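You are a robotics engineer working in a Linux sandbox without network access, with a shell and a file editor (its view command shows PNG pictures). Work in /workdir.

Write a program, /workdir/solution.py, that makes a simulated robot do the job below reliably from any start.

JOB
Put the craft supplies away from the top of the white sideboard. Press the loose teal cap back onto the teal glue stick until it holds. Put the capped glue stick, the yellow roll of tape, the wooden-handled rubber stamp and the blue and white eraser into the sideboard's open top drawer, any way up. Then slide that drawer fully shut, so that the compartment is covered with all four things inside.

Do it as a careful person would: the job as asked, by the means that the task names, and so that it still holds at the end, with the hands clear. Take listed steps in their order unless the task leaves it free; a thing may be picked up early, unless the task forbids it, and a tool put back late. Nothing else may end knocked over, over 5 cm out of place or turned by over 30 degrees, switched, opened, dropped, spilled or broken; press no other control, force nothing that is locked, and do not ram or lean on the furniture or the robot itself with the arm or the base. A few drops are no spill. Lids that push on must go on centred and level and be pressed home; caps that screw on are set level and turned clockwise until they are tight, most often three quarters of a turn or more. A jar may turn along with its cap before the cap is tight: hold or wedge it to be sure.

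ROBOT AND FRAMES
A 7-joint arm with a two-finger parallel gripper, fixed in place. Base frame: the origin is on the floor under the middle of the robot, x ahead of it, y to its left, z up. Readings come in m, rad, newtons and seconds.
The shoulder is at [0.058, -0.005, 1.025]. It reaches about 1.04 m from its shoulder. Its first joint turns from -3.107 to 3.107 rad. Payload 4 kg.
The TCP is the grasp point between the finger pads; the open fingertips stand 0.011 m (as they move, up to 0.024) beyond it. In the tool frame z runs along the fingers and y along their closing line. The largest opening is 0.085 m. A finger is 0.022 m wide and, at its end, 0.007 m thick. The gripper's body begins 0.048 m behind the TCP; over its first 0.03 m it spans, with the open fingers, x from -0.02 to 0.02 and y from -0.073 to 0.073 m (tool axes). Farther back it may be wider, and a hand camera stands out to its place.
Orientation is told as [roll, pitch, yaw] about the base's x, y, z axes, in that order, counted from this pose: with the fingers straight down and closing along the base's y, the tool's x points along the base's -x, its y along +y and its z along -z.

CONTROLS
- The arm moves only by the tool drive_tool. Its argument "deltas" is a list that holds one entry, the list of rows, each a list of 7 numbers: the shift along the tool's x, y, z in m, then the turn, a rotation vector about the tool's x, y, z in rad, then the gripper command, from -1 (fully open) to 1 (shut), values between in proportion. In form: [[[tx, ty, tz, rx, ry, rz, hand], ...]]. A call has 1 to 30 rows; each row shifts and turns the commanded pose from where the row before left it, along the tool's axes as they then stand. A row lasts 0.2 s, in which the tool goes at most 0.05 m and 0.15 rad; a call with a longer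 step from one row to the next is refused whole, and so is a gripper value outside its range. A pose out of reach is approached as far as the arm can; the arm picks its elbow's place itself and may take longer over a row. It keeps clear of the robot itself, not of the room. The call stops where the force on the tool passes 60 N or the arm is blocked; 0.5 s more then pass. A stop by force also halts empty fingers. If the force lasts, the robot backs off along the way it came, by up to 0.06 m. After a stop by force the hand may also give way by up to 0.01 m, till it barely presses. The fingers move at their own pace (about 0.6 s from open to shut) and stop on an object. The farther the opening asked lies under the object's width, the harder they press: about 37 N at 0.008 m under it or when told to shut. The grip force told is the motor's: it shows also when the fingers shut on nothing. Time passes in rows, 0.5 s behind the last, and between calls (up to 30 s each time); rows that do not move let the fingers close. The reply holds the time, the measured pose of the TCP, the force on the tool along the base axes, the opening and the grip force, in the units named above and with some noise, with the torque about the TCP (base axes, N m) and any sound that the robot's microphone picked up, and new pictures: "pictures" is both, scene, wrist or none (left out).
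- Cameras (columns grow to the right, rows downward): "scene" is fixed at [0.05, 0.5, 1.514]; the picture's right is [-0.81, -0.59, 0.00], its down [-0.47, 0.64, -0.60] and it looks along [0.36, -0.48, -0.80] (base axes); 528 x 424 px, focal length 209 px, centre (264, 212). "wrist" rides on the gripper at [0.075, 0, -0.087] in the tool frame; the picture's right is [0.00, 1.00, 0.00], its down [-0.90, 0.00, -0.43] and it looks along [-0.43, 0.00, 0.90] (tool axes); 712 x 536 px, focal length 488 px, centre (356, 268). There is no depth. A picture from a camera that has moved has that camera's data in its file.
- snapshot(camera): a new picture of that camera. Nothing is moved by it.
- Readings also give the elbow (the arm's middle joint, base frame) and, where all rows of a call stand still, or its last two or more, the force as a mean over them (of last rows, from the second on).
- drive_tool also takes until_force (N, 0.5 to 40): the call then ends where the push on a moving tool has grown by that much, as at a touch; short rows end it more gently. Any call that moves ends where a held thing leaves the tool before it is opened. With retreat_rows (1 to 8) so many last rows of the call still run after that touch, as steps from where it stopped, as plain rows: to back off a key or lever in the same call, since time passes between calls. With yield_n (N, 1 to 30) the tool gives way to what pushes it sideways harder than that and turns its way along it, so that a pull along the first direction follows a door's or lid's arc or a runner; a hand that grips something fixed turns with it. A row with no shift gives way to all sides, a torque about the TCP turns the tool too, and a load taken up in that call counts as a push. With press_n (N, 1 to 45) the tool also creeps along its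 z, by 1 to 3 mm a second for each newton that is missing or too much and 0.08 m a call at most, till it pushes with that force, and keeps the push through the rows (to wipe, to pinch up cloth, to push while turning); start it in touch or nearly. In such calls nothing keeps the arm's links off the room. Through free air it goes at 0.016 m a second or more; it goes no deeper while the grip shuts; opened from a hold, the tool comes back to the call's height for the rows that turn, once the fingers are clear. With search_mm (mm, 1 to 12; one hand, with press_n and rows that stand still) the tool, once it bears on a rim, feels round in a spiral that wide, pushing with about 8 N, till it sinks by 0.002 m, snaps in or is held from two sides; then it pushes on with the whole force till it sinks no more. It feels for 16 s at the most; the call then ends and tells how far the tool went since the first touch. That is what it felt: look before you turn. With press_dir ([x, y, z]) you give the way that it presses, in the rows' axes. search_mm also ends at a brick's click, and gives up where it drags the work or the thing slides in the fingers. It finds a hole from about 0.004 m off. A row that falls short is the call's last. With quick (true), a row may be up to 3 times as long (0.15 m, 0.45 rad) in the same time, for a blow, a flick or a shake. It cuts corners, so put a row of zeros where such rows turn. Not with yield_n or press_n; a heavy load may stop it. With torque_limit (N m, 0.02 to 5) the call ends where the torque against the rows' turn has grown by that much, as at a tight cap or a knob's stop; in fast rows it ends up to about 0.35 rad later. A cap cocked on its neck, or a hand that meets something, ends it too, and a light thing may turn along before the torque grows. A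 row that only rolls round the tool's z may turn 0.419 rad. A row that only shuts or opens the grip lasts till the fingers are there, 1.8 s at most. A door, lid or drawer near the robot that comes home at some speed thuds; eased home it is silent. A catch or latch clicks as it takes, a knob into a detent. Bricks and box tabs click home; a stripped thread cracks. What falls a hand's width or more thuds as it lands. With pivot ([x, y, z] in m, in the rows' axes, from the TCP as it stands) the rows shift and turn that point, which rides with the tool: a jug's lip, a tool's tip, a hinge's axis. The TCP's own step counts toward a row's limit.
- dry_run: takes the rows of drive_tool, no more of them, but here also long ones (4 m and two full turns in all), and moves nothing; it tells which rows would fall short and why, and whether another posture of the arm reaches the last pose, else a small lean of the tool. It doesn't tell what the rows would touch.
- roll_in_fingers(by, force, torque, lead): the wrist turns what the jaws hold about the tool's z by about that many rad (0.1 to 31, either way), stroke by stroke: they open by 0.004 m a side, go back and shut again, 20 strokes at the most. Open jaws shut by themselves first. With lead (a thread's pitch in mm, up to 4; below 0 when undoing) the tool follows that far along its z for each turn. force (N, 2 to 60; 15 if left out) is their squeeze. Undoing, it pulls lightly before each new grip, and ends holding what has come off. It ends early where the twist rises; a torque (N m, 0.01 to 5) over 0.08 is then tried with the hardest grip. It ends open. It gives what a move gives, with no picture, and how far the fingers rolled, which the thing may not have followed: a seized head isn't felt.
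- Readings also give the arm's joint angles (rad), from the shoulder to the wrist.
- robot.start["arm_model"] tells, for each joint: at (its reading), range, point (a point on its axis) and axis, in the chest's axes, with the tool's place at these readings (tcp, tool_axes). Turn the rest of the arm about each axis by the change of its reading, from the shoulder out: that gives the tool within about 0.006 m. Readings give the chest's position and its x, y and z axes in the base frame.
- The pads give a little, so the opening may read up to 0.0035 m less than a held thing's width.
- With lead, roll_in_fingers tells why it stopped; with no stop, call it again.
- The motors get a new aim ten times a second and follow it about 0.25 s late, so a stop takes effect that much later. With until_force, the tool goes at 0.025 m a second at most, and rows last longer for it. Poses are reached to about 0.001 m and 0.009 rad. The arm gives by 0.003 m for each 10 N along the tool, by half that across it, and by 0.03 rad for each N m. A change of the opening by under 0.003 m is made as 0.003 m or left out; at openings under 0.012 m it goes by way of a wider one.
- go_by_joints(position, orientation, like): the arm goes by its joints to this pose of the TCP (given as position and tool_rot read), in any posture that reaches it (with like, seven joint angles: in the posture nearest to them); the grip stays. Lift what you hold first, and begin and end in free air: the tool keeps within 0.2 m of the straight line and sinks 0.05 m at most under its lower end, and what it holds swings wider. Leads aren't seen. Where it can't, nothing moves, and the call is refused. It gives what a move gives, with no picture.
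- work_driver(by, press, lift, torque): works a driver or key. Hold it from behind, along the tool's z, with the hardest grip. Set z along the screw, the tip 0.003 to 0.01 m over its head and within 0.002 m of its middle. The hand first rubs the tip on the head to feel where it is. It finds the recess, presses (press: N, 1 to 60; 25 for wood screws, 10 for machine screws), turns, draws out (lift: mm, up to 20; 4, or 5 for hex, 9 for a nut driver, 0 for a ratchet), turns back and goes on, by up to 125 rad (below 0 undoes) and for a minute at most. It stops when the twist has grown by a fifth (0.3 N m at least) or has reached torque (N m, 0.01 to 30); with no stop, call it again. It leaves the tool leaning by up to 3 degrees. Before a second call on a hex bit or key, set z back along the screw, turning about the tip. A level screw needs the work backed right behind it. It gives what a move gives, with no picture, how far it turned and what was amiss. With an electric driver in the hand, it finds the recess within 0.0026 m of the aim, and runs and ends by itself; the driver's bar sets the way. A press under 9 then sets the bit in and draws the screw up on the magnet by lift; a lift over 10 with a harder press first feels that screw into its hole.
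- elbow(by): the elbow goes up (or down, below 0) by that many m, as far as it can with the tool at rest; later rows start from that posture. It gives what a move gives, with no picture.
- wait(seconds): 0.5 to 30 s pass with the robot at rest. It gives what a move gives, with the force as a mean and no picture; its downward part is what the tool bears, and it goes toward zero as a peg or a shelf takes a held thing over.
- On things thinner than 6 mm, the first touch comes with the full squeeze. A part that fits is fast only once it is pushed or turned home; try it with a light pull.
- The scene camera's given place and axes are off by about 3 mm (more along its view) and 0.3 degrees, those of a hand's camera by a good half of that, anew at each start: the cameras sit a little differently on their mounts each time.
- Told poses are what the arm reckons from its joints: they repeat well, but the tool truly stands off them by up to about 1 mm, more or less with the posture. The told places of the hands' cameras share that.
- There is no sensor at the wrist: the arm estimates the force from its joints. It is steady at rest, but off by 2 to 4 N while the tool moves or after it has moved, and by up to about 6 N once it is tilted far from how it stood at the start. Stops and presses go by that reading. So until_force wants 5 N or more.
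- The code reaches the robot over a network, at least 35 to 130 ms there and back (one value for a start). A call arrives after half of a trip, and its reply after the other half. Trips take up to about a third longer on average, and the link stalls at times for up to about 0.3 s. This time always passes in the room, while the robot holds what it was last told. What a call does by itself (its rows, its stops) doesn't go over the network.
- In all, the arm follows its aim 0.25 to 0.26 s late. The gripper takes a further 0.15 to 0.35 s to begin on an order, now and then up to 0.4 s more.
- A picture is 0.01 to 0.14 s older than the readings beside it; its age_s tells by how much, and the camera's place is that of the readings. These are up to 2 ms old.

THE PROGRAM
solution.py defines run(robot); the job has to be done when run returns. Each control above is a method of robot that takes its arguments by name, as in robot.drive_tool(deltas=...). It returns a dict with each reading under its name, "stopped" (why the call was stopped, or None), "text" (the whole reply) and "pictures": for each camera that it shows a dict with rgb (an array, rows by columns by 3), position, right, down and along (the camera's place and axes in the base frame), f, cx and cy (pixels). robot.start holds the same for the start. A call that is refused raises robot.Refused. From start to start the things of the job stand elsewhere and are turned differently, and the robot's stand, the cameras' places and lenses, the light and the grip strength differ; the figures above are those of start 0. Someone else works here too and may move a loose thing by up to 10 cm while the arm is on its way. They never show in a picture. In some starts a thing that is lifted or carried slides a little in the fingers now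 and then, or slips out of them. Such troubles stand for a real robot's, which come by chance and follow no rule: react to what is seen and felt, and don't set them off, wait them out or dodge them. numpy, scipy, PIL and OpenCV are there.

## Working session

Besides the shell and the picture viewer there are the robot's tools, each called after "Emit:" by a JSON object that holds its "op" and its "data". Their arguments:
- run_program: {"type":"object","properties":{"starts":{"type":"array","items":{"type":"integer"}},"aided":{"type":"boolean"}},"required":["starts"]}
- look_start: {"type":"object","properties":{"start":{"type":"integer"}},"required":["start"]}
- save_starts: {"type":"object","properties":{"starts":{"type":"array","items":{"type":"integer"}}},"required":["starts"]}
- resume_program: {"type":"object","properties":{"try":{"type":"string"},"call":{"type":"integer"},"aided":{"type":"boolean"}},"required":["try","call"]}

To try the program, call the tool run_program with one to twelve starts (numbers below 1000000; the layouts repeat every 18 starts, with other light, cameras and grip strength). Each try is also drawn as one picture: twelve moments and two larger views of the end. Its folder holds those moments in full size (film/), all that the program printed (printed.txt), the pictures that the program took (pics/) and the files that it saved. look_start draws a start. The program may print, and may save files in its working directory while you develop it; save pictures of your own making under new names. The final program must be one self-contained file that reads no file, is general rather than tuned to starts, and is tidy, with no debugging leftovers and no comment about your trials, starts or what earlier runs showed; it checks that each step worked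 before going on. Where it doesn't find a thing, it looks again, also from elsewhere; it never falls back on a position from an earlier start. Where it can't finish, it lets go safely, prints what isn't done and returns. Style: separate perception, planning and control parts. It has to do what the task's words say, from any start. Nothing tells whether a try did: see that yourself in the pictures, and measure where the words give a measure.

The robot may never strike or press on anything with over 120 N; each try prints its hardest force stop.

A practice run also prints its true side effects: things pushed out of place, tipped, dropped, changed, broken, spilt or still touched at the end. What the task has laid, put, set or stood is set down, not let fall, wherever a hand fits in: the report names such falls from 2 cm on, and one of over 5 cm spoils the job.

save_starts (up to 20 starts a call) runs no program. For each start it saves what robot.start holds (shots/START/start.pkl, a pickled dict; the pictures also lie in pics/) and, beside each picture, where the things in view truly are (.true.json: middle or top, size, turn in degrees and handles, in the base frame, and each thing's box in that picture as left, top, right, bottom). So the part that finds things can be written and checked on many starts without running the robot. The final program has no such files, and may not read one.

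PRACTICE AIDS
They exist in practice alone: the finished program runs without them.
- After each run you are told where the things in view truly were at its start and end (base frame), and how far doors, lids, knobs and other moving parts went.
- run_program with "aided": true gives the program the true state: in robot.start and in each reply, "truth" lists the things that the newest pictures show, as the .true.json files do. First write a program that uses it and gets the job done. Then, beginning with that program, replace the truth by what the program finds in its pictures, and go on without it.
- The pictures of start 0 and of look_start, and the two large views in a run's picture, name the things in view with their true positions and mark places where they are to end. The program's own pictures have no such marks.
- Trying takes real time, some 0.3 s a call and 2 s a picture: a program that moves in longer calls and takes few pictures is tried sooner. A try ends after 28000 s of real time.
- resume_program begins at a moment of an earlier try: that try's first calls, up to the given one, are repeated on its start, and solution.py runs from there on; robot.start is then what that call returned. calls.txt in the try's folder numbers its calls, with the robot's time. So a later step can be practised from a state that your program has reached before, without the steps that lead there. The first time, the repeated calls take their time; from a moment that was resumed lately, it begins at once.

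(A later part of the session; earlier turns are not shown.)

```bash
cd /workdir && wc -l src/*.py && ls && awk '/note DROP cap/{f=1} f' runs/060_start34/trace.txt | grep -E "=study|=choose_grasp|w0.0" | head -60
```

```text
    95 src/a_head.py
   192 src/b_models.py
   142 src/c_view.py
   111 src/d_board.py
   207 src/e_find.py
   144 src/f_rims.py
   431 src/g_plan.py
   162 src/h_arm.py
   517 src/i_job.py
    63 src/z_dev.py
  2064 total
__pycache__
all_nat.txt
b195.pkl
b199.pkl
build.py
collect.py
dev.py
drops.py
dump.py
dump2.py
e1.py
e10.py
e2.py
e3.py
e4.py
e5.py
e6.py
e7.py
e8.py
e9.py
ed.py
ev.sh
explib.py
final_v1.py
final_v2.py
final_v3.py
final_v4.py
final_v5.py
last.py
lastn.py
lib.py
lib_old.py
logsheet.py
meas.py
neckpairs.pkl
neckres.pkl
o0.txt
o1.txt
pics
pics.py
pv.py
runs
s10.pkl
s107.pkl
scenes.pkl
sheet.py
short.sh
shots
solution.py
src
src_v1
src_v5
st.py
st0.pkl
st1.pkl
start0
t1.py
t10.py
t107.py
t11.py
t12.py
t13.py
t14.py
t140.py
t141.py
t142.py
t143.py
t15.py
t159.py
t16.py
t17.py
t18.py
t19.py
t195.py
t195b.py
t2.py
t20.py
t21.py
t22.py
t23.py
t24.py
t25.py
t26.py
t27.py
t28.py
t29.py
t3.py
t30.pkl
t30.py
t31.py
t4.py
t5.py
t55.py
t56.py
t57.py
t6.py
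t60.py
t61.py
t62.py
t63.py
t64.py
t65.py
t7.py
t8.py
t9.py
t_coarse.py
tcl.py
tcrowd.py
tlie.py
tr.sh
trace.txt
troom.py
truthlib.py
tstand.py
v
x_aside.py
x_cap.py
x_cfg.py
x_drop.py
x_flip.py
x_hook.py
x_mast.py
x_mode.py
x_mover.py
x_open.py
x_peck.py
x_rand.py
x_res.py
x_skew.py
x_slip.py
x_stuck.py
  #17 4 t51.2 p[0.7758, 0.1992, 0.8501] w0.0331 F[0.04, 1.99, 0.8] q[0.1, 1.0, -0.4, 0.9, 0.2, 0.9, 0.4]   g0.2 
  #18 4 t53.0 p[0.7758, 0.1992, 0.8502] w0.0268 F[0.09, 2.06, 1.02] q[0.1, 1.0, -0.4, 0.9, 0.2, 0.9, 0.4]   g38.6 
  #19 2 t54.0 p[0.7757, 0.1981, 0.8848] w0.0268 F[1.6, 2.4, 0.4] q[0.1, 1.0, -0.4, 0.9, 0.2, 1.0, 0.4]   g39.0 
  #21 6 t55.9 p[0.7758, 0.199, 0.9098] w0.0268 F[-0.92, 2.14, 2.83] q[-0.2, 1.0, -0.6, 1.0, 0.1, 0.8, 0.6]   g38.5 
  #22 4 t57.5 p[0.7759, 0.199, 0.9098] w0.0353 F[-0.8, 1.93, 2.9] q[-0.2, 1.0, -0.6, 1.0, 0.1, 0.8, 0.6]   g0.0 
  #23 4 t59.3 p[0.7759, 0.199, 0.9098] w0.0 F[-0.8, 1.94, 2.89] q[-0.2, 1.0, -0.6, 1.0, 0.1, 0.8, 0.6]   g29.7 
  #24 5 t61.4 p[0.7759, 0.199, 0.9098] w0.02 F[-0.77, 1.92, 2.85] q[-0.2, 1.0, -0.6, 1.0, 0.1, 0.8, 0.6]   g0.0 
  #25 6 t63.2 p[0.7752, 0.1988, 0.9499] w0.02 F[-0.1, 2.5, 0.4] q[-0.2, 0.9, -0.6, 1.0, 0.1, 0.9, 0.6]   g0.1 
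  #26 4 t64.6 p[0.7756, 0.1993, 0.9803] w0.02 F[0.12, 3.19, 2.7] q[-0.1, 0.9, -0.6, 0.9, 0.1, 1.0, 0.6]   g0.1 
  #28 10 t67.9 p[0.7462, 0.2236, 1.0331] w0.0848 F[-0.11, -1.09, -0.98] q[0.3, 0.7, -0.2, 1.0, 0.3, 0.9, -0.3]   g0.0 PIC7
  #29 10 t70.5 p[0.7842, -0.0025, 1.0329] w0.0848 F[-1.21, 1.93, 0.5] q[-0.2, 0.7, -0.3, 1.0, 0.1, 0.9, 0.1]   g0.1 PIC8
  #31 11 t73.5 p[0.6438, 0.1997, 1.0947] w0.0848 F[-1.2, 0.61, 3.04] q[0.4, 0.3, -0.1, 1.6, 0.4, 0.5, -0.5]   g0.0 PIC9
  #32 10 t76.1 p[0.6422, -0.0108, 1.0947] w0.0848 F[-0.76, 0.96, 1.76] q[-0.2, 0.2, -0.1, 1.8, 0.0, 0.4, 0.0]   g0.0 PIC10
  #33 10 t78.7 p[0.6441, -0.2217, 1.0944] w0.0848 F[0.25, 0.89, 0.62] q[-0.7, 0.3, -0.2, 1.6, -0.2, 0.5, 0.4]   g0.0 PIC11
  #34 8 t88.0 p[0.5, -0.214, 1.0883] w0.0848 F[1.07, 1.16, 3.18] q[-1.0, 0.0, -0.4, 2.0, -0.8, 0.5, 1.1]   g0.2 PIC12
  #35 10 t90.7 p[0.498, -0.0106, 1.0882] w0.0848 F[0.24, 0.99, 0.97] q[-1.0, -0.2, -0.7, 2.2, -0.7, 0.4, 0.8]   g0.1 PIC13
  #36 10 t93.7 p[0.5003, 0.1932, 1.0881] w0.0848 F[0.42, 1.92, 2.95] q[-1.1, -0.2, -1.4, 2.0, -0.2, 0.4, -0.0]   g0.0 PIC14
  #37 11 t113.2 p[0.7117, 0.3, 0.9603] w0.0848 F[0.26, 2.82, 2.64] q[-2.3, -0.8, -2.3, 1.2, -0.8, 0.9, 0.3]   g0.0 PIC15
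  #38 10 t115.9 p[0.7749, 0.079, 0.96] w0.0848 F[2.12, 1.19, 1.53] q[-2.8, -0.8, -2.4, 1.2, -0.9, 0.9, 0.8]   g0.0 PIC16
=study <cap [0.7804, 0.1996, 0.812] up1.00 L0.78>
  #40 13 t121.7 p[0.4663, 0.0635, 1.1329] w0.0848 F[0.2, 1.65, 0.4] q[-2.1, 0.1, -2.3, 1.8, 0.1, 0.9, 0.1]   g0.2 
  #41 go_by_joints t127.9 p[0.4664, 0.0636, 1.1333] w0.0848 F[1.0, 0.9, -0.5] q[0.0, -0.1, -0.2, 1.9, 0.0, 0.9, -0.1] position=[0.46648423590603205, 0.06349280099168106, 1.1333479744080632] orientation=[0.0, 0.5500000000000003, -3.064026701293638] like=[0.16804714891744593, 0.2, 0.0, 1.6, 0.0, 0.9, 0.0]   g0.0 
=choose_grasp <grasp <[0.7734, 0.1971, 0.829] [0.35, 0.45, -0.0]> 0.026 0.040 cr0.9>
  #43 14 t132.1 p[0.7555, 0.1891, 0.9345] w0.0848 F[1.39, 2.22, -0.43] q[0.1, 0.8, -0.2, 1.2, 0.2, 0.8, -0.0]   g0.0 PIC17
=choose_grasp <grasp <[0.7719, 0.1955, 0.829] [0.52, 0.45, -0.0]> 0.026 0.052 cr1.2>
  #45 6 t135.8 p[0.7557, 0.1847, 0.9346] w0.052 F[0.93, 2.32, 1.45] q[0.0, 0.8, -0.3, 1.1, 0.1, 0.8, 0.2]   g0.0 
  #46 11 t138.5 p[0.7638, 0.1898, 0.8816] w0.052 F[0.2, 2.1, 2.0] q[0.1, 0.9, -0.3, 1.2, 0.2, 0.7, 0.2] until_force=8   g0.0 
  #47 1 t139.3 p[0.7638, 0.1898, 0.8817] w0.052 F[0.22, 2.08, 2.03] q[0.1, 0.9, -0.3, 1.2, 0.2, 0.7, 0.2]   g0.0 PIC18
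  #48 11 t142.1 p[0.7726, 0.1945, 0.8286] w0.052 F[2.7, 0.1, 2.5] q[0.1, 1.0, -0.3, 1.2, 0.2, 0.6, 0.2] until_force=8   g0.1 
  #49 5 t144.1 p[0.7727, 0.1942, 0.8293] w0.0403 F[2.18, 0.66, 1.78] q[0.1, 1.0, -0.3, 1.2, 0.2, 0.6, 0.2]   g38.3 
  #50 5 t146.1 p[0.7727, 0.1942, 0.8293] w0.0599 F[1.99, 0.7, 1.24] q[0.1, 1.0, -0.3, 1.2, 0.2, 0.6, 0.2]   g0.0 
  #51 6 t147.9 p[0.7719, 0.1944, 0.8697] w0.0599 F[0.2, 0.5, 1.3] q[0.1, 0.9, -0.3, 1.1, 0.2, 0.7, 0.2]   g0.0 
  #52 5 t149.5 p[0.7726, 0.1944, 0.9094] w0.0599 F[1.69, 1.43, 1.27] q[0.1, 0.9, -0.3, 1.1, 0.2, 0.8, 0.2]   g0.0 
  #54 8 t152.1 p[0.7466, 0.2237, 1.0333] w0.0851 F[-0.63, 1.29, 3.55] q[0.3, 0.7, -0.1, 1.0, 0.2, 0.9, -0.3]   g0.1 PIC19
  #55 10 t154.8 p[0.7835, -0.0035, 1.0327] w0.0851 F[1.31, -0.36, 2.33] q[-0.1, 0.7, -0.2, 1.0, 0.0, 0.9, 0.2]   g0.0 PIC20
  #57 11 t157.7 p[0.6446, 0.2004, 1.0954] w0.0851 F[-0.65, 1.82, 2.55] q[0.4, 0.3, 0.0, 1.6, 0.4, 0.5, -0.5]   g0.0 PIC21
  #58 10 t160.3 p[0.642, -0.0102, 1.0951] w0.0851 F[0.72, 1.11, 3.1] q[-0.1, 0.2, -0.1, 1.8, 0.0, 0.4, 0.0]   g0.1 PIC22
  #59 10 t163.0 p[0.6431, -0.2212, 1.0949] w0.0851 F[2.7, 1.72, 2.27] q[-0.6, 0.3, -0.1, 1.6, -0.3, 0.5, 0.5]   g0.0 PIC23
  #60 8 t172.3 p[0.4995, -0.2134, 1.0887] w0.0851 F[0.35, 0.89, 2.29] q[-0.9, 0.0, -0.2, 2.0, -0.8, 0.5, 1.0]   g0.0 PIC24
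  #61 10 t175.0 p[0.4973, -0.0095, 1.0886] w0.0851 F[1.46, 0.67, 0.71] q[-0.8, -0.2, -0.6, 2.2, -0.6, 0.4, 0.6]   g0.1 PIC25
  #62 10 t177.6 p[0.5009, 0.194, 1.0887] w0.0851 F[0.3, 1.76, 2.11] q[-1.1, -0.2, -1.4, 2.0, -0.2, 0.4, -0.0]   g0.0 PIC26
  #63 11 t196.1 p[0.7158, 0.2962, 0.9599] w0.0851 F[-0.53, 2.45, 1.26] q[-2.3, -0.8, -2.3, 1.2, -0.8, 0.9, 0.3]   g0.1 PIC27
  #64 10 t198.7 p[0.7772, 0.0741, 0.9599] w0.0851 F[0.32, 0.15, 0.19] q[-2.8, -0.8, -2.4, 1.2, -0.9, 0.9, 0.7]   g0.0 PIC28
=study <cap [0.7839, 0.1945, 0.812] up1.00 L0.79>
  #66 13 t204.7 p[0.4667, 0.0645, 1.1339] w0.0851 F[-0.06, -0.15, 2.41] q[-2.1, 0.1, -2.3, 1.8, 0.1, 1.0, 0.1]   g0.1 
  #67 go_by_joints t210.9 p[0.4666, 0.0634, 1.1331] w0.0851 F[-0.1, 1.4, 2.1] q[0.0, -0.1, -0.2, 1.8, 0.0, 0.9, -0.1] position=[0.46648423590603205, 0.06349280099168106, 1.1333479744080632] orientation=[0.0, 0.5500000000000003, -3.064026701293638] like=[0.16804714891744593, 0.2, 0.0, 1.6, 0.0, 0.9, 0.0]   g0.0 
=choose_grasp <grasp <[0.7782, 0.1955, 0.8289] [-0.17, 0.35, -0.0]> 0.026 0.052 cr1.8>
  #69 14 t215.2 p[0.7631, 0.198, 0.9378] w0.0851 F[1.96, 1.63, 2.7] q[0.3, 0.9, -0.1, 0.9, 0.3, 1.1, -0.6]   g0.2 PIC29
=choose_grasp <grasp <[0.7774, 0.1951, 0.8289] [-0.17, 0.35, -0.0]> 0.026 0.052 cr1.7>
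  #71 5 t218.7 p[0.7632, 0.1982, 0.9376] w0.052 F[0.7, 0.59, 3.92] q[0.3, 0.9, -0.1, 0.9, 0.3, 1.1, -0.6]   g0.1 
  #72 11 t221.5 p[0.7702, 0.1963, 0.8846] w0.052 F[1.7, 1.3, 2.0] q[0.3, 1.0, -0.1, 0.9, 0.3, 1.0, -0.7] until_force=8   g0.1 
  #73 1 t222.3 p[0.7702, 0.1965, 0.885] w0.052 F[1.66, 1.28, 2.04] q[0.3, 1.0, -0.1, 0.9, 0.3, 1.0, -0.7]   g0.0 PIC30
  #74 11 t225.1 p[0.7781, 0.1956, 0.8307] w0.052 F[0.4, 0.4, 1.2] q[0.3, 1.0, -0.1, 0.9, 0.3, 0.9, -0.7] until_force=8   g0.2 
  #75 5 t227.1 p[0.778, 0.1957, 0.8311] w0.04 F[0.4, 0.4, 1.31] q[0.3, 1.0, -0.1, 0.9, 0.3, 0.9, -0.7]   g38.4 
  #76 5 t229.1 p[0.778, 0.1957, 0.8311] w0.0599 F[0.39, 0.36, 1.28] q[0.3, 1.0, -0.1, 0.9, 0.3, 0.9, -0.7]   g0.0 
  #77 6 t230.9 p[0.7783, 0.1961, 0.8717] w0.0599 F[0.6, 0.2, 0.6] q[0.3, 1.0, -0.1, 0.9, 0.3, 1.0, -0.7]   g0.0 
  #78 4 t232.2 p[0.7783, 0.1961, 0.9105] w0.0599 F[1.13, 1.19, 1.39] q[0.3, 1.0, -0.1, 0.8, 0.3, 1.1, -0.6]   g0.1 
  #80 8 t234.9 p[0.7464, 0.2239, 1.0336] w0.0851 F[0.53, -0.28, 3.29] q[0.2, 0.7, -0.2, 1.0, 0.3, 1.0, -0.4]   g0.1 PIC31
  #81 10 t237.6 p[0.7841, -0.0033, 1.0337] w0.0851 F[-0.89, 0.23, 1.8] q[-0.2, 0.7, -0.3, 1.0, 0.2, 0.9, 0.1]   g0.1 PIC32
  #83 11 t240.5 p[0.6441, 0.2002, 1.0952] w0.0851 F[-0.16, 0.12, 1.81] q[0.3, 0.3, -0.2, 1.6, 0.5, 0.5, -0.6]   g0.0 PIC33
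```

```bash
cd /workdir && cat src/i_job.py
```

```text
# ======================================================================================
# The job
# ======================================================================================

class Missing(Trouble):
    """A thing is nowhere to be seen."""


class Job:
    TRIES = 8
    PLAIN_ENOUGH = 0.35     # how plainly the sideboard has to show

    def __init__(self, robot):
        self.arm = Arm(robot)
        self.reach = self.arm.reach
        self.board, self.clutter = None, {}
        self.things = {}                        # where each kind was last seen or put
        self.held, self.held_width = None, 0.0  # what is in the fingers, in the tool frame
        self.missed = []                        # tool poses at which a grasp has failed
        self.astray = set()                     # the kinds that have slipped, or were not as they seemed
        self.placed = set()                     # the kinds that were set down in the drawer
        self.capped = self.shut = False

    # ---- Looking ---------------------------------------------------------------------

    @property
    def kinds(self):
        return SUPPLIES if self.capped else [CAP, OPEN_STICK] + SUPPLIES[1:]

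    @property
    def loose_kinds(self):
        return [kind for kind in self.kinds if not (self.held and self.held.kind is kind)]

    @property
    def surroundings(self):
        return Surroundings(self.board, list(self.clutter.values()), list(self.things.values()))

    def in_drawer(self, kind):
        return kind in self.things and self.board.level(self.things[kind]) < self.board.TOP

    def in_hand(self, tool):
        """The held thing as it is with the tool at that pose."""
        return Thing(self.held.kind, tool @ self.held.pose)

    def viewpoint(self, x, y, z, distance, pitch):
        target = self.board.frame.outer([x, y, z])
        return viewpoint(target, self.board.heading, distance, pitch, self.arm.mount, self.reach)

    def look_from(self, pose):
        """A view from a pose, or with an empty hand from as near to it as the arm gets."""
        for _ in range(2):
            try:
                self.move(*self.route(pose), pictures="wrist")
                return self.arm.view(held=self.held)
            except FellShort:
                if self.held:
                    raise
                self.sidestep()
        return self.arm.look()

    def find_sideboard(self):
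        """Guesses its place from all pictures so far and checks the guess from above the drawer.
        Gives the views from there."""
        arm = self.arm
        views = [arm.scene_view(), arm.view()]
        for aside in (0, 0, 0.7, -0.7, 0, 1.4, -1.4, 0):
            self.board = guess_sideboard(views)[0]
            pose = lookout(self.viewpoint(-0.1, 0, 0.75, 0.5, 0.55), aside, self.reach)
            with contextlib.suppress(Stopped):
                if not arm.swing_to(pose):
                    arm.go(pose)
            views.append(arm.look())
            self.board, plainness = max((fit_sideboard(views[2:], guess) for guess in guess_sideboard(views)[:3]),
                                        key=lambda fit: fit[1])
            if plainness > self.PLAIN_ENOUGH:
                return views[2:]
        raise Missing("the sideboard and its open drawer were not found")

    def survey(self, shift=0.0, drawer_views=()):
        """Looks over the whole top and finds what is on it: from above, and if that is not enough, from the front."""
        self.arm.asked = self.arm.asked if self.held else WIDE_OPEN
        wanted, views = [kind for kind in self.loose_kinds if not self.in_drawer(kind)], list(drawer_views)
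        for x, pitch in ((0.13, 0.75 - 2 * abs(shift)), (0.0, 0.8)):
            sides = np.array([0.15, -0.08, -0.31]) + shift
            if self.board.frame.inner(self.arm.pose.p)[1] < sides[1]:
                sides = sides[::-1]
            views += [self.look_from(self.viewpoint(x, y, self.board.TOP, 0.43, pitch)) for y in sides]
            if drawer_views:
                board, plainness = fit_sideboard(views, self.board)
                self.board = board if plainness > self.PLAIN_ENOUGH else self.board
                self.clutter["drawer"] = Clutter.in_drawer(views, self.board)
            top = self.board.TOP
            found = find_all([view.part(self.board, top) for view in views], wanted, top,
                             lambda point: self.board.over_top(point, -0.01), self.astray)
            if len(found) == len(wanted) and not self.astray:
                break
        self.things = {kind: thing for kind, thing in self.things.items() if self.in_drawer(kind)}
        self.things.update({thing.kind: thing for thing in found})
        self.clutter["top"] = Clutter.on_top(views, self.board, found)

    def inspect_drawer(self, shift=0.0):
        """Looks into the drawer and notes which of the supplies are in it. With a shift to the left,
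        it also looks farther in under the top."""
        board, farther = self.board, max(shift, 0.0)
        self.arm.asked = self.arm.asked if self.held else WIDE_OPEN
        poses = [self.viewpoint(x + farther, y + shift, board.FLOOR, 0.46, pitch + 4 * farther)
                 for x, y, pitch in ((-0.1, 0.07, 0.45), (-0.06, -0.07, 0.6))]
        views = [self.look_from(pose).part(board, board.FLOOR) for pose in poses]
        wanted = [kind for kind in self.loose_kinds if self.in_drawer(kind) or kind not in self.things]
        found = find_all(views, wanted, board.FLOOR, board.over_drawer, self.astray)
        self.things = {kind: thing for kind, thing in self.things.items() if kind not in wanted}
        self.things.update({thing.kind: thing for thing in found})

    def locate(self, kind):
        """Where a thing is. One that is missing is sought on the top and in the drawer."""
        looks = [(self.survey, 0.0), (self.inspect_drawer, 0.0), (self.survey, 0.12), (self.survey, -0.1),
                 (self.inspect_drawer, 0.07), (self.inspect_drawer, -0.07)]
        if not self.board.over_top(self.arm.pose.p):
            looks[:2] = looks[1::-1]
        while not self.sure_of(kind):
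            if not looks:
                raise Missing(f"the {kind.name} was not found")
            look, shift = looks.pop(0)
            self.unwind()
            look(shift)
        return self.things[kind]

    def sure_of(self, kind):
        """Whether a thing's place is known. One that has gone astray on the top is first looked at closely."""
        thing = self.things.get(kind)
        if thing and kind in self.astray and not (thing.studied or self.held or self.in_drawer(kind)):
            self.study(thing, ANY_RISE)
        return kind in self.things

    def find_near(self, views, old, radius, rises):
        level = self.board.level(old)
        views = [view.part(self.board, level) for view in views] if level == self.board.TOP else views
        others = [thing for thing in self.things.values() if thing.kind is not old.kind]
        return find(views, old.kind, level, lambda point: np.linalg.norm(point - old.middle) < radius, others, rises)

    def study(self, old, rises=(0.0,), radius=0.12):
        """Looks at a thing from several sides, to tell how it rests. Gives None if it is not about there."""
        self.arm.asked, views, thing = WIDE_OPEN, [], None
        poses = plan_side_views(old.middle, self.arm.mount, self.reach, self.surroundings)
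        for pose in poses:
            views.append(self.look_from(pose))
            if len(views) in (2, len(poses)):
                thing = self.find_near(views, old, radius, rises)
                if not thing or thing.upright:
                    break
        self.things.pop(old.kind, None)
        if thing:
            self.things[old.kind], thing.studied = thing, True
        return thing

    def refresh(self, view, wanted):
        """Finds again in a close view what lies nearby, since things may have been moved.
        Gives the wanted kind, if the view shows it."""
        for kind in sorted(self.things, key=lambda other: other is not wanted):
            old = self.things[kind]
            if kind is wanted or np.linalg.norm(old.middle - view.camera.p) < 0.35:
                new = self.find_near([view], old, 0.13, [old.rise]) or stick_by_rims(view, old)
                if new and old.studied and np.linalg.norm(new.middle - old.middle) < 0.008:
                    old.pose = old.pose.shifted([*(new.middle - old.middle)[:2], 0.0])
                elif new and (kind is wanted or new.likeness > 0.62 and np.linalg.norm(new.middle - old.middle) > 0.01):
                    self.things[kind] = new
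                elif kind is wanted:
                    del self.things[kind]
        return self.things.get(wanted)

    # ---- Moving things ---------------------------------------------------------------

    @property
    def hand_points(self):
        return hand_points(max(self.arm.width, self.arm.asked), self.held)

    def route(self, goal):
        return plan_route(self.arm.aim, goal, self.hand_points, self.reach, self.surroundings, bool(self.held))[1:]

    def back_out(self):
        """Draws the hand out from under the top, if it has reached in there."""
        outward = self.surroundings.way_out(self.arm.aim, self.hand_points)
        if outward.any():
            self.arm.shift(outward + 0.005 * UP)
            self.check_hold()

    def move(self, *stops, pictures="none"):
        try:
            self.arm.go(*stops, step=Arm.CAREFUL if self.held else Arm.FAST, pictures=pictures)
        finally:
            self.check_hold()

    def travel(self, goal):
        self.move(*self.route(goal))

    def sidestep(self):
        """If the arm cannot rise, as with its elbow under the robot's own mast, moves it to where it can."""
        arm = self.arm
        if not arm.can_do([arm.aim.shifted(0.06 * UP)]):
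            goals = plan_sidesteps(arm.aim, self.hand_points, self.reach, self.surroundings)
            goal = next((goal for goal in goals if arm.can_do([goal, goal.shifted(0.1 * UP)])), None)
            if goal:
                self.move(goal)

    def unwind(self, stuck=False):
        """Brings the arm back to an easy posture, if it has drifted from it or is stuck."""
        with contextlib.suppress(Stopped):
            self.sidestep()
        if (stuck or self.arm.twisted) and not self.held:
            pose = lookout(self.viewpoint(-0.1, 0, 0.75, 0.5, 0.55), 0, self.reach)
            with contextlib.suppress(Stopped):
                self.travel(Pose(pose.p, self.arm.aim.R))
            if self.arm.pose.p[2] > self.board.TOP + 0.25:
                self.arm.swing_to(pose)
        self.arm.raise_elbow()

    def check_hold(self):
        if self.held and (self.arm.lost_hold or self.arm.width < 0.5 * self.held_width):
            kind, self.held = self.held.kind, None
            self.astray.add(kind)
            raise Trouble(f"the {kind.name} slipped out of the fingers")

    def choose_grasp(self, thing, purpose):
        def cost(pose):
            return purpose(pose) + sum(3 * ramp(np.linalg.norm(pose.R - miss.R), 0.8, 0.2) for miss in self.missed
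                                       if np.linalg.norm(pose.p - miss.p) < 0.02)

        for grasp in plan_grasps(thing, self.reach, self.surroundings, cost):
            if self.arm.can_do(self.route(grasp.hover) + [grasp.pose]):
                return grasp
        del self.things[thing.kind]
        raise Stopped(f"the {thing.kind.name} is out of reach")

    def pick(self, kind, purpose=lambda pose: 0.0):
        """Takes a thing, after setting aside on the top those neighbours that hem it in."""
        for _ in range(3):
            neighbour = neighbour_in_way(self.locate(kind), self.reach, self.surroundings, purpose)
            if not neighbour:
                break
            try:
                self.take(neighbour.kind)
                self.set_down(top_spots(self.surroundings, neighbour.middle, self.things.values()))
            finally:
                self.things.pop(kind, None)     # so that the top is looked over anew
        self.take(kind, purpose)

    def take(self, kind, purpose=lambda pose: 0.0):
        """Grips a thing, after a close look at it. The fingers end shut on it, at its place."""
        arm, thing = self.arm, self.locate(kind)
        self.astray.add(kind)
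        self.unwind()
        grasp = self.choose_grasp(thing, purpose)
        bearable = max(grasp.crowding, HEMMED_IN) + 2
        for _ in range(4):
            arm.asked = grasp.opening if self.in_drawer(kind) or grasp.crowding > 2.0 else WIDE_OPEN
            before, thing = thing.middle, self.refresh(self.look_from(grasp.hover), kind)
            if not thing:
                raise Trouble(f"the {kind.name} is not where it was")
            grasp = self.choose_grasp(thing, lambda pose: purpose(pose) + 0.3 * np.linalg.norm(pose.R - arm.aim.R))
            if np.linalg.norm(thing.middle - before) < 0.012:
                break
        if grasp.crowding > bearable:
            raise Trouble(f"the {kind.name} is hemmed in")
        arm.asked = grasp.opening
        self.travel(grasp.hover)
        del self.things[kind]
        self.missed.append(grasp.pose)
        met = arm.feel(0.5 * (grasp.pose.p - arm.aim.p), 8)
        view = arm.look()
        overlap, share = match(view, kind, thing.pose)
        if share > 0.3 and overlap < 0.25 and not stick_by_rims(view, thing):
            raise Trouble(f"the {kind.name} has been moved")
        if (met or arm.feel(grasp.pose.p - arm.aim.p, 8)) and not arm.near(grasp.pose, 0.004, 0.05):
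            raise Trouble(f"the fingers met something on their way to the {kind.name}")
        arm.set_fingers(0.0)
        if not -0.007 < arm.width - grasp.width < 0.004:
            raise Trouble(f"the fingers did not close on the {kind.name} as they should")
        self.missed.pop()
        self.astray.remove(kind)
        in_hand = arm.pose.inverse() @ thing.pose
        off_middle = (arm.pose.inner(thing.middle) - grasp.pose.inner(thing.middle))[1]
        self.held, self.held_width = Thing(kind, in_hand.shifted([0, -off_middle, 0])), arm.width
        self.back_out()

    def set_down(self, spots, tilts=(0.0,), purpose=lambda pose: 0.0):
        """Lowers the held thing onto the best of the spots until it rests, and lets go."""
        arm = self.arm
        poses = plan_set_downs(self.held, self.held_width, arm.aim, spots, self.reach, self.surroundings,
                               tilts, purpose)
        pose = next((p for p in poses if arm.can_do(self.route(p))), None)
        if not pose:
            raise Trouble(f"there is no room to put the {self.held.kind.name} down")
        self.travel(pose.shifted(0.03 * UP))
        self.lower(pose.p[2])
        self.let_go()

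    def lower(self, height):
        """Goes down until the held thing rests, which it should with the TCP at that height."""
        arm = self.arm
        for _ in range(4):
            before = arm.pose.p[2]
            arm.feel(UP * (height - 0.012 - before), 6)
            self.check_hold()
            if arm.pose.p[2] < height + 0.004 or before - arm.pose.p[2] < 0.002:
                return

    def let_go(self):
        """Opens the fingers and rises into free air."""
        arm = self.arm
        if self.held:
            self.things[self.held.kind] = self.in_hand(arm.pose)
        self.held, arm.aim = None, arm.pose
        arm.set_fingers(min(arm.width + 0.02, WIDE_OPEN))
        self.back_out()
        arm.shift(0.04 * UP)
        above = arm.aim.shifted(max(self.board.TOP + 0.11 - arm.aim.p[2], 0.03) * UP)
        arm.go(*([above] if self.reach.strain(above) < np.inf else []), self.reach.drawn_in(above))
        arm.raise_elbow()

    def stow(self, kind):
        """Sets a thing down in the drawer. One that has fallen into it is laid anew, if the hand fits in."""
        if self.held and self.held.kind is not kind:
            self.set_down(top_spots(self.surroundings, self.arm.pose.p))
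        if not self.held:
            thing = self.locate(kind)
            if self.in_drawer(kind):
                grasps = [] if kind in self.placed else plan_grasps(thing, self.reach, self.surroundings)
                self.placed.add(kind)
                if not grasps or grasps[0].crowding > 5.0:
                    return
            self.pick(kind)
        flat = np.ptp(self.in_hand(self.arm.pose).pose.outer(kind.points)[:, 2]) < 0.03
        self.set_down(drawer_spots(self.surroundings, self.arm.pose.p), (0.0, -0.15, -0.3) if flat else (0.0,))
        self.placed.add(kind)

    # ---- The cap ---------------------------------------------------------------------

    def stand_up(self, kind):
        """Gets a round thing upright on the top, by quarter turns about the fingers' closing line.
        From where the hand cannot turn it, it is first laid down at a better place."""
        board, before = self.board, []
        for _ in range(8):
            thing = self.locate(kind)
            on_top = board.level(thing) == board.TOP and not thing.rise
            if on_top and not thing.upright and not thing.studied:
                thing = self.study(thing)
                if not thing:
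                    continue
            if on_top and thing.upright:
                return thing
            self.pick(kind, lambda pose: on_top * righting_cost(self.things[kind], pose))
            tilts = righting_tilts(self.in_hand(self.arm.pose), self.arm.pose) if on_top else []
            self.set_down(top_spots(self.surroundings, self.arm.pose.p, [*self.things.values(), *before]),
                          tilts + [0.0], lambda pose: lying_cost(self.in_hand(pose), self.reach))
            before.append(thing)
        raise Trouble(f"the {kind.name} would not stand up")

    def cap_stick(self):
        if self.held:
            self.set_down(top_spots(self.surroundings, self.arm.pose.p))
        if OPEN_STICK in self.things and CAP not in self.things:    # a cap that slipped may sit on the stick
            perch = np.array([*self.things[OPEN_STICK].middle[:2], self.board.TOP + CAP_LOOSE])
            self.study(Thing(CAP, Pose(perch, STANDING)), [CAP_LOOSE], 0.01)
        self.stand_up(CAP)
        stick = self.stand_up(OPEN_STICK)
        self.pick(CAP, lambda pose: capping_cost(pose, self.things.get(OPEN_STICK, stick), self.reach))
        if not self.in_hand(self.arm.pose).upright:
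            raise Trouble("the cap is not upright")
        taken = self.held.pose
        for allowance, doubt in ((0.0, 0.0028), (-0.5, 0.005), (0.7, 0.0)):
            tool, rim = self.measure_fit(taken, doubt)
            foot = self.held.pose.p
            if self.arm.thread(plan_hooking(tool, foot, rim, allowance), foot) and self.press_cap(rim):
                return
            self.check_hold()
            self.arm.shift(0.03 * UP)
        raise Trouble("the cap did not go onto the stick")

    def measure_fit(self, taken, doubt):
        """Measures the stick, and the cap between the pads, in two close views. Goes to just over the stick.
        Gives the tool axes that hold the cap level and the middle of the neck's rim."""
        arm = self.arm
        for _ in range(3):
            stick = self.locate(OPEN_STICK)
            if not stick.upright or self.in_drawer(OPEN_STICK):
                raise Trouble("the stick is not standing on the top")
            pairs = plan_stick_views(stick, self.held, self.held_width, arm.pose, self.reach, self.surroundings)
            if not pairs:
                raise Trouble("the stick is out of reach")
            views = [(self.look_from(pose), arm.view(covered=False)) for pose in pairs[0]]
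            rim = neck_rim([view for view, _ in views], stick.pose)
            if rim is not None:
                break
            self.refresh(self.look_from(Pose(np.array([*arm.aim.p[:2], self.board.TOP + 0.16]), arm.aim.R)), OPEN_STICK)
        else:
            raise Trouble("the stick's neck could not be measured")
        stick.pose = Pose(np.array([*rim[:2], stick.pose.p[2]]), np.eye(3))
        cap = fit_held_cap([view for _, view in views], arm.mount, self.held.pose)
        change = self.held.pose.inverse() @ cap
        if np.hypot(*change.p[:2]) > 0.005 or abs(change.p[2]) > 0.008 or change.R[2, 2] < np.cos(0.12):
            raise Trouble("the cap has shifted in the fingers")
        self.held.pose = cap = settle_depth(cap, taken, arm.mount, rim[2] - stick.foot - NECK_TOP, doubt)
        tool = level_tool(cap, attitude_angles(arm.aim.R)[0])
        over = Pose(rim + 0.02 * UP - tool @ cap.p, tool)
        self.move(Pose(np.array([*arm.aim.p[:2], over.p[2]]), tool), over)
        return tool, rim

    def press_cap(self, rim):
        """Presses the seated cap home, harder each time. Tells whether it went; then the hand holds the stick."""
        arm = self.arm
        for force in (18, 26, 34):
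            met = arm.feel(-(0.007 + force * Arm.GIVE) * UP, force)
            self.check_hold()
            snapped, tool = "snap" in arm.heard, arm.pose
            home = met and abs(tool.outer(self.held.pose.p)[2] - rim[2] + NECK_TOP - CAP_HOME) < 0.002
            if snapped or home and force == 34:
                self.held, self.capped = Thing(STICK, tool.inverse() @ self.things.pop(OPEN_STICK).pose), True
                arm.shift(0.015 * UP)
                return True
            if not met:
                break
            arm.shift(0.003 * UP)
        return False

    # ---- The drawer ------------------------------------------------------------------

    def check_drawer(self):
        """Looks that all four things are in the drawer, and seeks once more what turns out not to be."""
        self.persist(self.inspect_drawer)
        for kind in SUPPLIES:
            if kind not in self.placed or kind not in self.things:
                try:
                    self.persist(self.stow, kind)
                except Missing:
                    print(f"The {kind.name} shows neither in the drawer nor on the top.")

    def shut_drawer(self):
        arm, board, inward = self.arm, self.board, self.board.frame.R[:, 0]
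        self.unwind()
        arm.asked = 0.0
        above = 0.07 * UP
        way = next((w for w in plan_pushes(board, self.reach) if arm.can_do(self.route(w[0].shifted(above)) + w)), None)
        if not way:
            raise Stopped("the drawer's front is out of reach")
        self.travel(way[0].shifted(above))
        if arm.feel(-above, 12):
            board.opening += 0.02
            raise Trouble("the drawer stands out farther than it seemed")
        why = arm.drive(self.reach.through(way[:-1], Arm.SLOW))
        for force in () if why else (15, 25):
            met = arm.feel(way[-1].p - arm.aim.p + (0.01 + force * Arm.GIVE) * inward, force)
            left = (way[-1].p - arm.pose.p) @ inward
            self.shut = met and left < (0.015 if "click" in arm.heard else 0.008 if force == 25 else -np.inf)
            if self.shut:
                break
            arm.shift(-0.005 * inward)
        arm.shift(-0.05 * inward)
        if not self.shut:
            raise Trouble("the drawer did not go home")
        arm.drive(self.reach.between(arm.aim, arm.aim.shifted(0.15 * UP), Arm.CAREFUL))

    # ---- All of it -------------------------------------------------------------------

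    def persist(self, step, *arguments):
        """Does a step, and after any trouble clears the hand and does it again."""
        for tries_left in reversed(range(self.TRIES)):
            try:
                return step(*arguments)
            except Missing:
                raise
            except Trouble as trouble:
                if not self.held and self.arm.pose.p[2] < self.board.TOP + 0.2:
                    with contextlib.suppress(Trouble):
                        self.let_go()
                with contextlib.suppress(Trouble):
                    self.unwind(isinstance(trouble, Stopped))
                if not tries_left:
                    raise
                print(f"Trying again: {trouble}.")

    def give_up(self):
        """Sets down what is held, wherever the hand is, and moves the hand clear."""
        arm, board = self.arm, self.board
        if self.held:
            spots = top_spots if board.over_top(arm.pose.p) else drawer_spots
            with contextlib.suppress(Trouble):
                self.set_down(spots(self.surroundings, arm.pose.p))
        with contextlib.suppress(Trouble):
            if self.held:
                self.lower(board.FLOOR)
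            self.let_go()

    def undone(self):
        steps = [] if self.capped else ["the cap is not on the glue stick"]
        steps += [f"the {kind.name} is not in the drawer" for kind in SUPPLIES if kind not in self.placed]
        return steps + ([] if self.shut else ["the drawer is not shut"])

    def run(self):
        try:
            self.persist(self.survey, 0.0, self.find_sideboard())
            self.persist(self.cap_stick)
            for kind in SUPPLIES:
                with contextlib.suppress(Trouble):      # it gets another turn once the others are away
                    self.persist(self.stow, kind)
            self.check_drawer()
            self.persist(self.shut_drawer)
        except Exception as trouble:    # whatever went wrong, end with the hand empty and clear
            print(f"Giving up: {trouble}.")
            if self.things or self.held:
                self.give_up()
        print("Not done: " + "; ".join(self.undone()) + "." if self.undone() else "All done.")


def run(robot):
    Job(robot).run()
```

```bash
cd /workdir && ls runs/060_start34/ runs/060_start34/pics | head -30; cat src/b_models.py; cat x_rand.py x_res.py x_cfg.py lastn.py
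```

```text
runs/060_start34/:
calls.txt
film
film.png
log.pkl
pics
printed.txt
solution.py
trace.txt

runs/060_start34/pics:
000_scene.json
000_scene.png
000_wrist.json
000_wrist.png
003_wrist.json
003_wrist.png
004_wrist.json
004_wrist.png
006_wrist.json
006_wrist.png
007_wrist.json
007_wrist.png
012_wrist.json
012_wrist.png
017_wrist.json
017_wrist.png
037_wrist.json
037_wrist.png
039_wrist.json


def arc(radius, z, count=72):
    """A level circle as an edge: its points and its tangents."""
    points = ring(radius, z, count)
    return points, np.cross(UP, points) / radius


def line(start, end, count):
    """A straight edge: its points and its tangents."""
    step = np.subtract(end, start)
    return np.linspace(start, end, count), np.tile(step / np.linalg.norm(step), (count, 1))


def joined(*edges):
    return tuple(np.vstack(part) for part in zip(*edges))


@dataclass
class Grip:
    """Where a thing may be taken: a point, the closing lines through it, and the width there."""
    point: tuple
    lines: np.ndarray
    width: float
    depth: float = 0.011    # how far up the pads the point should lie
    cost: float = 0.0


@dataclass(eq=False)
class Kind:
    """A kind of thing. Its frame has z up and the origin under its middle when it stands."""
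    name: str
    colour: str
    parts: list             # convex bodies as (points, has the colour)
    stances: list           # ways to rest, as (rotation, period of its look about the vertical)
    grips: list
    round: bool = False

    def __post_init__(self):
        self.points = np.vstack([points for points, _ in self.parts])
        self.low, self.high = self.points.min(0), self.points.max(0)
        self.middle = (self.low + self.high) / 2
        painted = np.vstack([points for points, coloured in self.parts if coloured])
        self.spot = (painted.min(0) + painted.max(0)) / 2
        self.span = float(np.linalg.norm(np.ptp(painted, axis=0)))

    def resting(self, stance, x, y, yaw, level):
        """Pose on a surface at that level, with the coloured part over (x, y)."""
        axes = turn(2, yaw) @ self.stances[stance][0]
        origin = np.array([x, y, 0.0]) - axes @ self.spot
        origin[2] = level - (self.points @ axes[2]).min()
        return Pose(origin, axes)


@dataclass(eq=False)
class Thing:
    kind: Kind
    pose: Pose
    likeness: float = 0.0
    rise: float = 0.0       # how far something under it holds it up
    studied: bool = False   # seen from several sides since it was last moved

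    @property
    def middle(self):
        return self.pose.outer(self.kind.middle)

    @property
    def foot(self):
        return float(self.pose.outer(self.kind.points)[:, 2].min())

    @property
    def upright(self):
        return self.pose.R[2, 2] > 0.9

    def distance(self, points):
        local = self.pose.inner(points)
        if self.kind.round:
            local = np.c_[np.hypot(*local[:, :2].T), np.zeros(len(local)), local[:, 2]]
            return box_distance(local, self.kind.low, self.kind.high)
        return np.min([box_distance(local, part.min(0), part.max(0)) for part, _ in self.kind.parts], axis=0)


X_LINE, Y_LINE, Z_LINE = np.eye(3)[:, None]
ANY_LINE = ring(1.0, 0.0, 36)[:18]
STANDING, ON_SIDE = np.eye(3), turn(0, np.pi / 2)
CAP_RADIUS, CAP_HEIGHT = 0.013, 0.024
GLUE_TOP, NECK_TOP, CAP_LOOSE, CAP_HOME = 0.0835, 0.076, 0.074, 0.0665     # heights above the stick's foot
STICK_BODY = [(lathe((0.0118, 0.0), (0.0118, 0.0135)), False),
              (lathe((0.0125, 0.0135), (0.0125, 0.0615)), True),
              (lathe((0.0125, 0.0615), (0.0125, 0.066)), False)]

STICK_RIMS = [(0.0125, 0.0615), (0.0125, 0.0655), (0.0107, 0.066), (0.0106, 0.0757), (0.0088, 0.0825)]
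CAP_RIMS = [(CAP_RADIUS, 0.0), (CAP_RADIUS, CAP_HEIGHT - 0.001), (CAP_RADIUS - 0.001, CAP_HEIGHT)]

CAP = Kind("cap", "teal", [(lathe((CAP_RADIUS, 0.0), (CAP_RADIUS, CAP_HEIGHT)), True)],
           [(STANDING, 0), (ON_SIDE, np.pi)],
           [Grip((0, 0, 0.013), ANY_LINE, 0.026), Grip((0, 0, 0.012), Z_LINE, CAP_HEIGHT, cost=0.5)], round=True)
OPEN_STICK = Kind("open glue stick", "teal",
                  STICK_BODY + [(lathe((0.0107, 0.066), (0.0107, NECK_TOP), (0.009, GLUE_TOP)), False)],
                  [(STANDING, 0), (ON_SIDE, np.pi)], [Grip((0, 0, 0.05), ANY_LINE, 0.025)], round=True)
STICK = Kind("glue stick", "teal",
             STICK_BODY + [(lathe((CAP_RADIUS, CAP_HOME), (CAP_RADIUS, CAP_HOME + CAP_HEIGHT)), True)],
             [(STANDING, 0), (ON_SIDE, 2 * np.pi)],
             [Grip((0, 0, 0.07), ANY_LINE, 0.026, 0.016, 0.3), Grip((0, 0, 0.045), ANY_LINE, 0.025, 0.016)],
             round=True)
TAPE = Kind("tape", "yellow",
            [(lathe((0.0205, 0.0), (0.0205, 0.015)), True),
             (ring(0.0148, 0.0), False), (ring(0.0148, 0.015), False)],
            [(STANDING, 0), (ON_SIDE, np.pi)],
            [Grip((0, 0, 0.008), ANY_LINE, 0.041, 0.02), Grip((0, 0, 0.0075), Z_LINE, 0.015, 0.012, 0.5)],
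            round=True)
STAMP = Kind("stamp", "wood",
             [(corners((-0.031, -0.0125, 0.0), (0.031, 0.0125, 0.004)), False),
              (corners((-0.031, -0.0135, 0.004), (0.031, 0.0135, 0.018)), True),
              (corners((-0.025, -0.0137, 0.004), (0.025, -0.0135, 0.0175)), False),
              (lathe((0.0085, 0.018), (0.007, 0.04)), True),
              (lathe((0.007, 0.04), (0.0135, 0.051), (0.016, 0.061), (0.0145, 0.069), (0.009, 0.0755),
                     (0.002, 0.078)), True)],
             [(turn(axis, angle), 2 * np.pi)     # standing, on either side, on end, or with its knob propped up
              for axis, angle in ((0, 0.0), (0, 1.52), (0, -1.52), (1, 1.9), (0, 1.17), (0, -1.17))],
             [Grip((0, 0, 0.061), ANY_LINE, 0.032, 0.02), Grip((-0.012, 0, 0.012), Y_LINE, 0.027, 0.016, 2.0)])
ERASER = Kind("eraser", "blue",
              [(corners((-0.031, -0.011, 0.0), (0.01, 0.011, 0.012)), True),
               (corners((0.01, -0.011, 0.0), (0.031, 0.011, 0.012)), False)],
              [(STANDING, np.pi), (ON_SIDE, np.pi)],
              [Grip((-0.003, 0, 0.006), Y_LINE, 0.022, 0.02), Grip((0, 0, 0.006), Z_LINE, 0.012, 0.02),
               Grip((0, 0, 0.006), X_LINE, 0.062, 0.02, 0.8)])
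SUPPLIES = [STICK, TAPE, STAMP, ERASER]


@dataclass
class Sideboard:
    """The frame lies on the floor under the top's front edge, on the drawer's middle line,
    with x into the sideboard. The drawer stands out by `opening`."""
    frame: Pose
    opening: float

    TOP, DEPTH, HALF_LENGTH, FACE, SIDE_WALL = 0.8, 0.45, 0.745, 0.012, -0.95
    FLOOR, HALF_FLOOR, RAIL = 0.576, 0.202, (0.222, 0.725)
    PANEL_TOP, PANEL_FOOT, HALF_PANEL, PANEL_THICKNESS = 0.777, 0.55, 0.243, 0.018
    DOOR_KNOBS = ((-0.005, -0.276, 0.66), (-0.005, 0.276, 0.66))

    @classmethod
    def at(cls, heading, x, y, opening):
        """From its heading and the robot's place (x, y) in the sideboard's own frame."""
        axes = turn(2, heading)
        return cls(Pose(-axes @ [x, y, 0.0], axes), opening)

    @property
    def numbers(self):
        return np.array([self.heading, *self.frame.inner(np.zeros(3))[:2], self.opening])

    @property
    def heading(self):
        return float(np.arctan2(self.frame.R[1, 0], self.frame.R[0, 0]))

    @property
    def panel(self):
        """x of the outer face of the drawer's front panel."""
        return self.FACE - self.opening

    def level(self, thing):
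        """Height of the surface that a thing is on: the drawer's floor or the top."""
        return min((self.FLOOR, self.TOP), key=lambda level: abs(level - thing.foot))

    def over_top(self, points, margin=0.0):
        x, y, _ = self.frame.inner(points).T
        return (x > margin) & (x < self.DEPTH - margin) & (np.abs(y) < self.HALF_LENGTH - margin)

    def over_drawer(self, points, margin=0.0):
        x, y, _ = self.frame.inner(points).T
        return (x > self.panel + 0.03 + margin) & (x < 0.12) & (np.abs(y) < self.HALF_FLOOR - margin)


def fingertip(opening):
    """How far the fingertips stand beyond the TCP."""
    return -0.033 + np.sqrt(0.057 ** 2 - (opening / 2 - 0.0063) ** 2)


def finger_boxes(opening):
    """Pads and their linkages in the tool frame, as (low, high) corners."""
    tip, half = fingertip(opening), opening / 2
    right = [((-0.011, half, tip - 0.038), (0.011, half + 0.007, tip)),
             ((-0.013, half + 0.004, tip - 0.06), (0.013, half + 0.018, tip - 0.018)),
             ((-0.02, half * 0.5, -0.075), (0.02, max(half + 0.03, 0.06), tip - 0.045))]
    return right + [((a[0], -b[1], a[2]), (b[0], -a[1], b[2])) for a, b in right]


HAND_BOXES = [((-0.036, -0.042, -0.3), (0.036, 0.042, -0.055)),      # body and wrist
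              ((0.04, -0.016, -0.13), (0.098, 0.016, -0.078)),       # camera
              ((0.035, -0.047, -0.176), (0.075, 0.047, -0.146)),
              ((-0.06, -0.018, -0.12), (-0.035, 0.018, -0.07))]

# practice only: let go of things at random moments of a carry
_P=globals().get('_P',0.55); _ONTO=globals().get('_ONTO',0.0)
_PK=globals().get('_PK',{})
_S={'rng':None,'plan':None,'done':set()}
_take=Job.take
def _take2(self,kind,*a):
    _take(self,kind,*a)
    if _S['rng'] is None: _S['rng']=np.random.default_rng(int(abs(self.board.frame.p[0]+self.board.opening)*1e6))
    rng=_S['rng']; _S['plan']=None
    if kind.name in _S['done'] or rng.random()>_PK.get(kind.name,1 if kind is CAP else _P): return
    _S['done'].add(kind.name)
    low=[t for t in self.things.values() if t.kind in (TAPE,ERASER) and self.board.level(t)==self.board.TOP]
    if low and rng.random()<_ONTO:
        t=low[int(rng.integers(len(low)))]; arm=self.arm; h=self.in_hand(arm.pose)
        goal=arm.aim.shifted([*(t.middle[:2]-h.middle[:2]+rng.normal(0,.005,2)),0.015+rng.uniform(.003,.015)])
        if self.surroundings.without(t).crowding([goal],hand_points(self.arm.width+.01,self.held))<6 and arm.can_do(self.route(goal)):
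            self.travel(goal); _drop(self,'onto '+t.kind.name)
    _S['plan']=[self,rng.uniform(0.0,0.15 if kind is CAP else _FAR)]
Job.take=_take2
def _drop(self,why=''):
    arm=self.arm; _S['plan']=None; rng=_S['rng']
    if not why:
        y,p,r=attitude_angles(arm.aim.R); g=Pose(arm.aim.p+rng.uniform(.015,.04)*UP,attitude(y,p+rng.uniform(-.5,.5),r+rng.uniform(-.25,.25)))
        if self.surroundings.crowding([g],self.hand_points)<3 and arm.can_do([g]): self.move(g)
    _say('note DROP',self.held.kind.name,why,_short(self.board.frame.inner(self.in_hand(arm.pose).middle)))
    print('DROP',self.held.kind.name,why,np.round(self.board.frame.inner(self.in_hand(arm.pose).middle),2))
    arm.asked=arm.width+0.008; arm.drive([],4); arm.asked=0.0; arm.drive([],4); self.check_hold()
_adrive=Arm.drive
def _drive2(self,poses,rest=0,pictures='none',**limits):
    plan=_S['plan']
    if plan and plan[0].held and poses and not limits:
        run=np.cumsum([np.linalg.norm(b.p-a.p) for a,b in zip([self.aim]+poses,poses)])
        k=int(np.searchsorted(run,plan[1]))
        if k<len(poses)-1:
            _S['plan']=None; _adrive(self,poses[:k+1]); 
            if plan[0].held and not self.lost_hold: _drop(plan[0])
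            return _adrive(self,poses[k+1:],rest,pictures)
        plan[1]-=run[-1]
    return _adrive(self,poses,rest,pictures,**limits)
Arm.drive=_drive2

_press=Job.press_cap
def _press2(self,rim):
    r=_press(self,rim)
    if r and _S['rng'].random()<_PS: _S['plan']=[self,_S['rng'].uniform(0,.08)]
    else: _S['plan']=None
    return r
Job.press_cap=_press2

_run3=run
class _Fresh:
    def __init__(s,r):
        s._r=r; s.Refused=r.Refused; s.start=dict(r.start); s.start.update(r.drive_tool(deltas=[[[0,0,0,0,0,0,-1]]],pictures='both'))
    def __getattr__(s,n): return getattr(s._r,n)
_init=Job.__init__
def _init2(self,robot):
    _init(self,robot); self.astray|=set(_ASTRAY); self.capped=_CAPPED
Job.__init__=_init2
def run(robot): _run3(_Fresh(robot))

_P=0.2; _ONTO=0.15; _FAR=0.06; _PS=0.0; _PK={'stamp':0.8,'open glue stick':0.0,'glue stick':0.0}
import glob,cv2,json,sys,numpy as np
ims=[]; n=int(sys.argv[2])
for f in sorted(glob.glob(f'runs/{sys.argv[1]}/pics/*_wrist.png'))[-n:]:
    im=cv2.imread(f).astype(np.float32); im=np.clip(im*235/np.percentile(im,97),0,255).astype(np.uint8)
    im=cv2.resize(im,None,fx=.5,fy=.5,interpolation=cv2.INTER_AREA); j=json.load(open(f[:-3]+'json'))
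    cv2.putText(im,f[-13:-10]+' '+str(np.round(j['position'],2)),(4,18),0,.5,(0,0,255),1); ims.append(im)
cv2.imwrite('v/a.png',np.vstack([np.hstack(ims[i:i+4]) for i in range(0,n,4)]))
```

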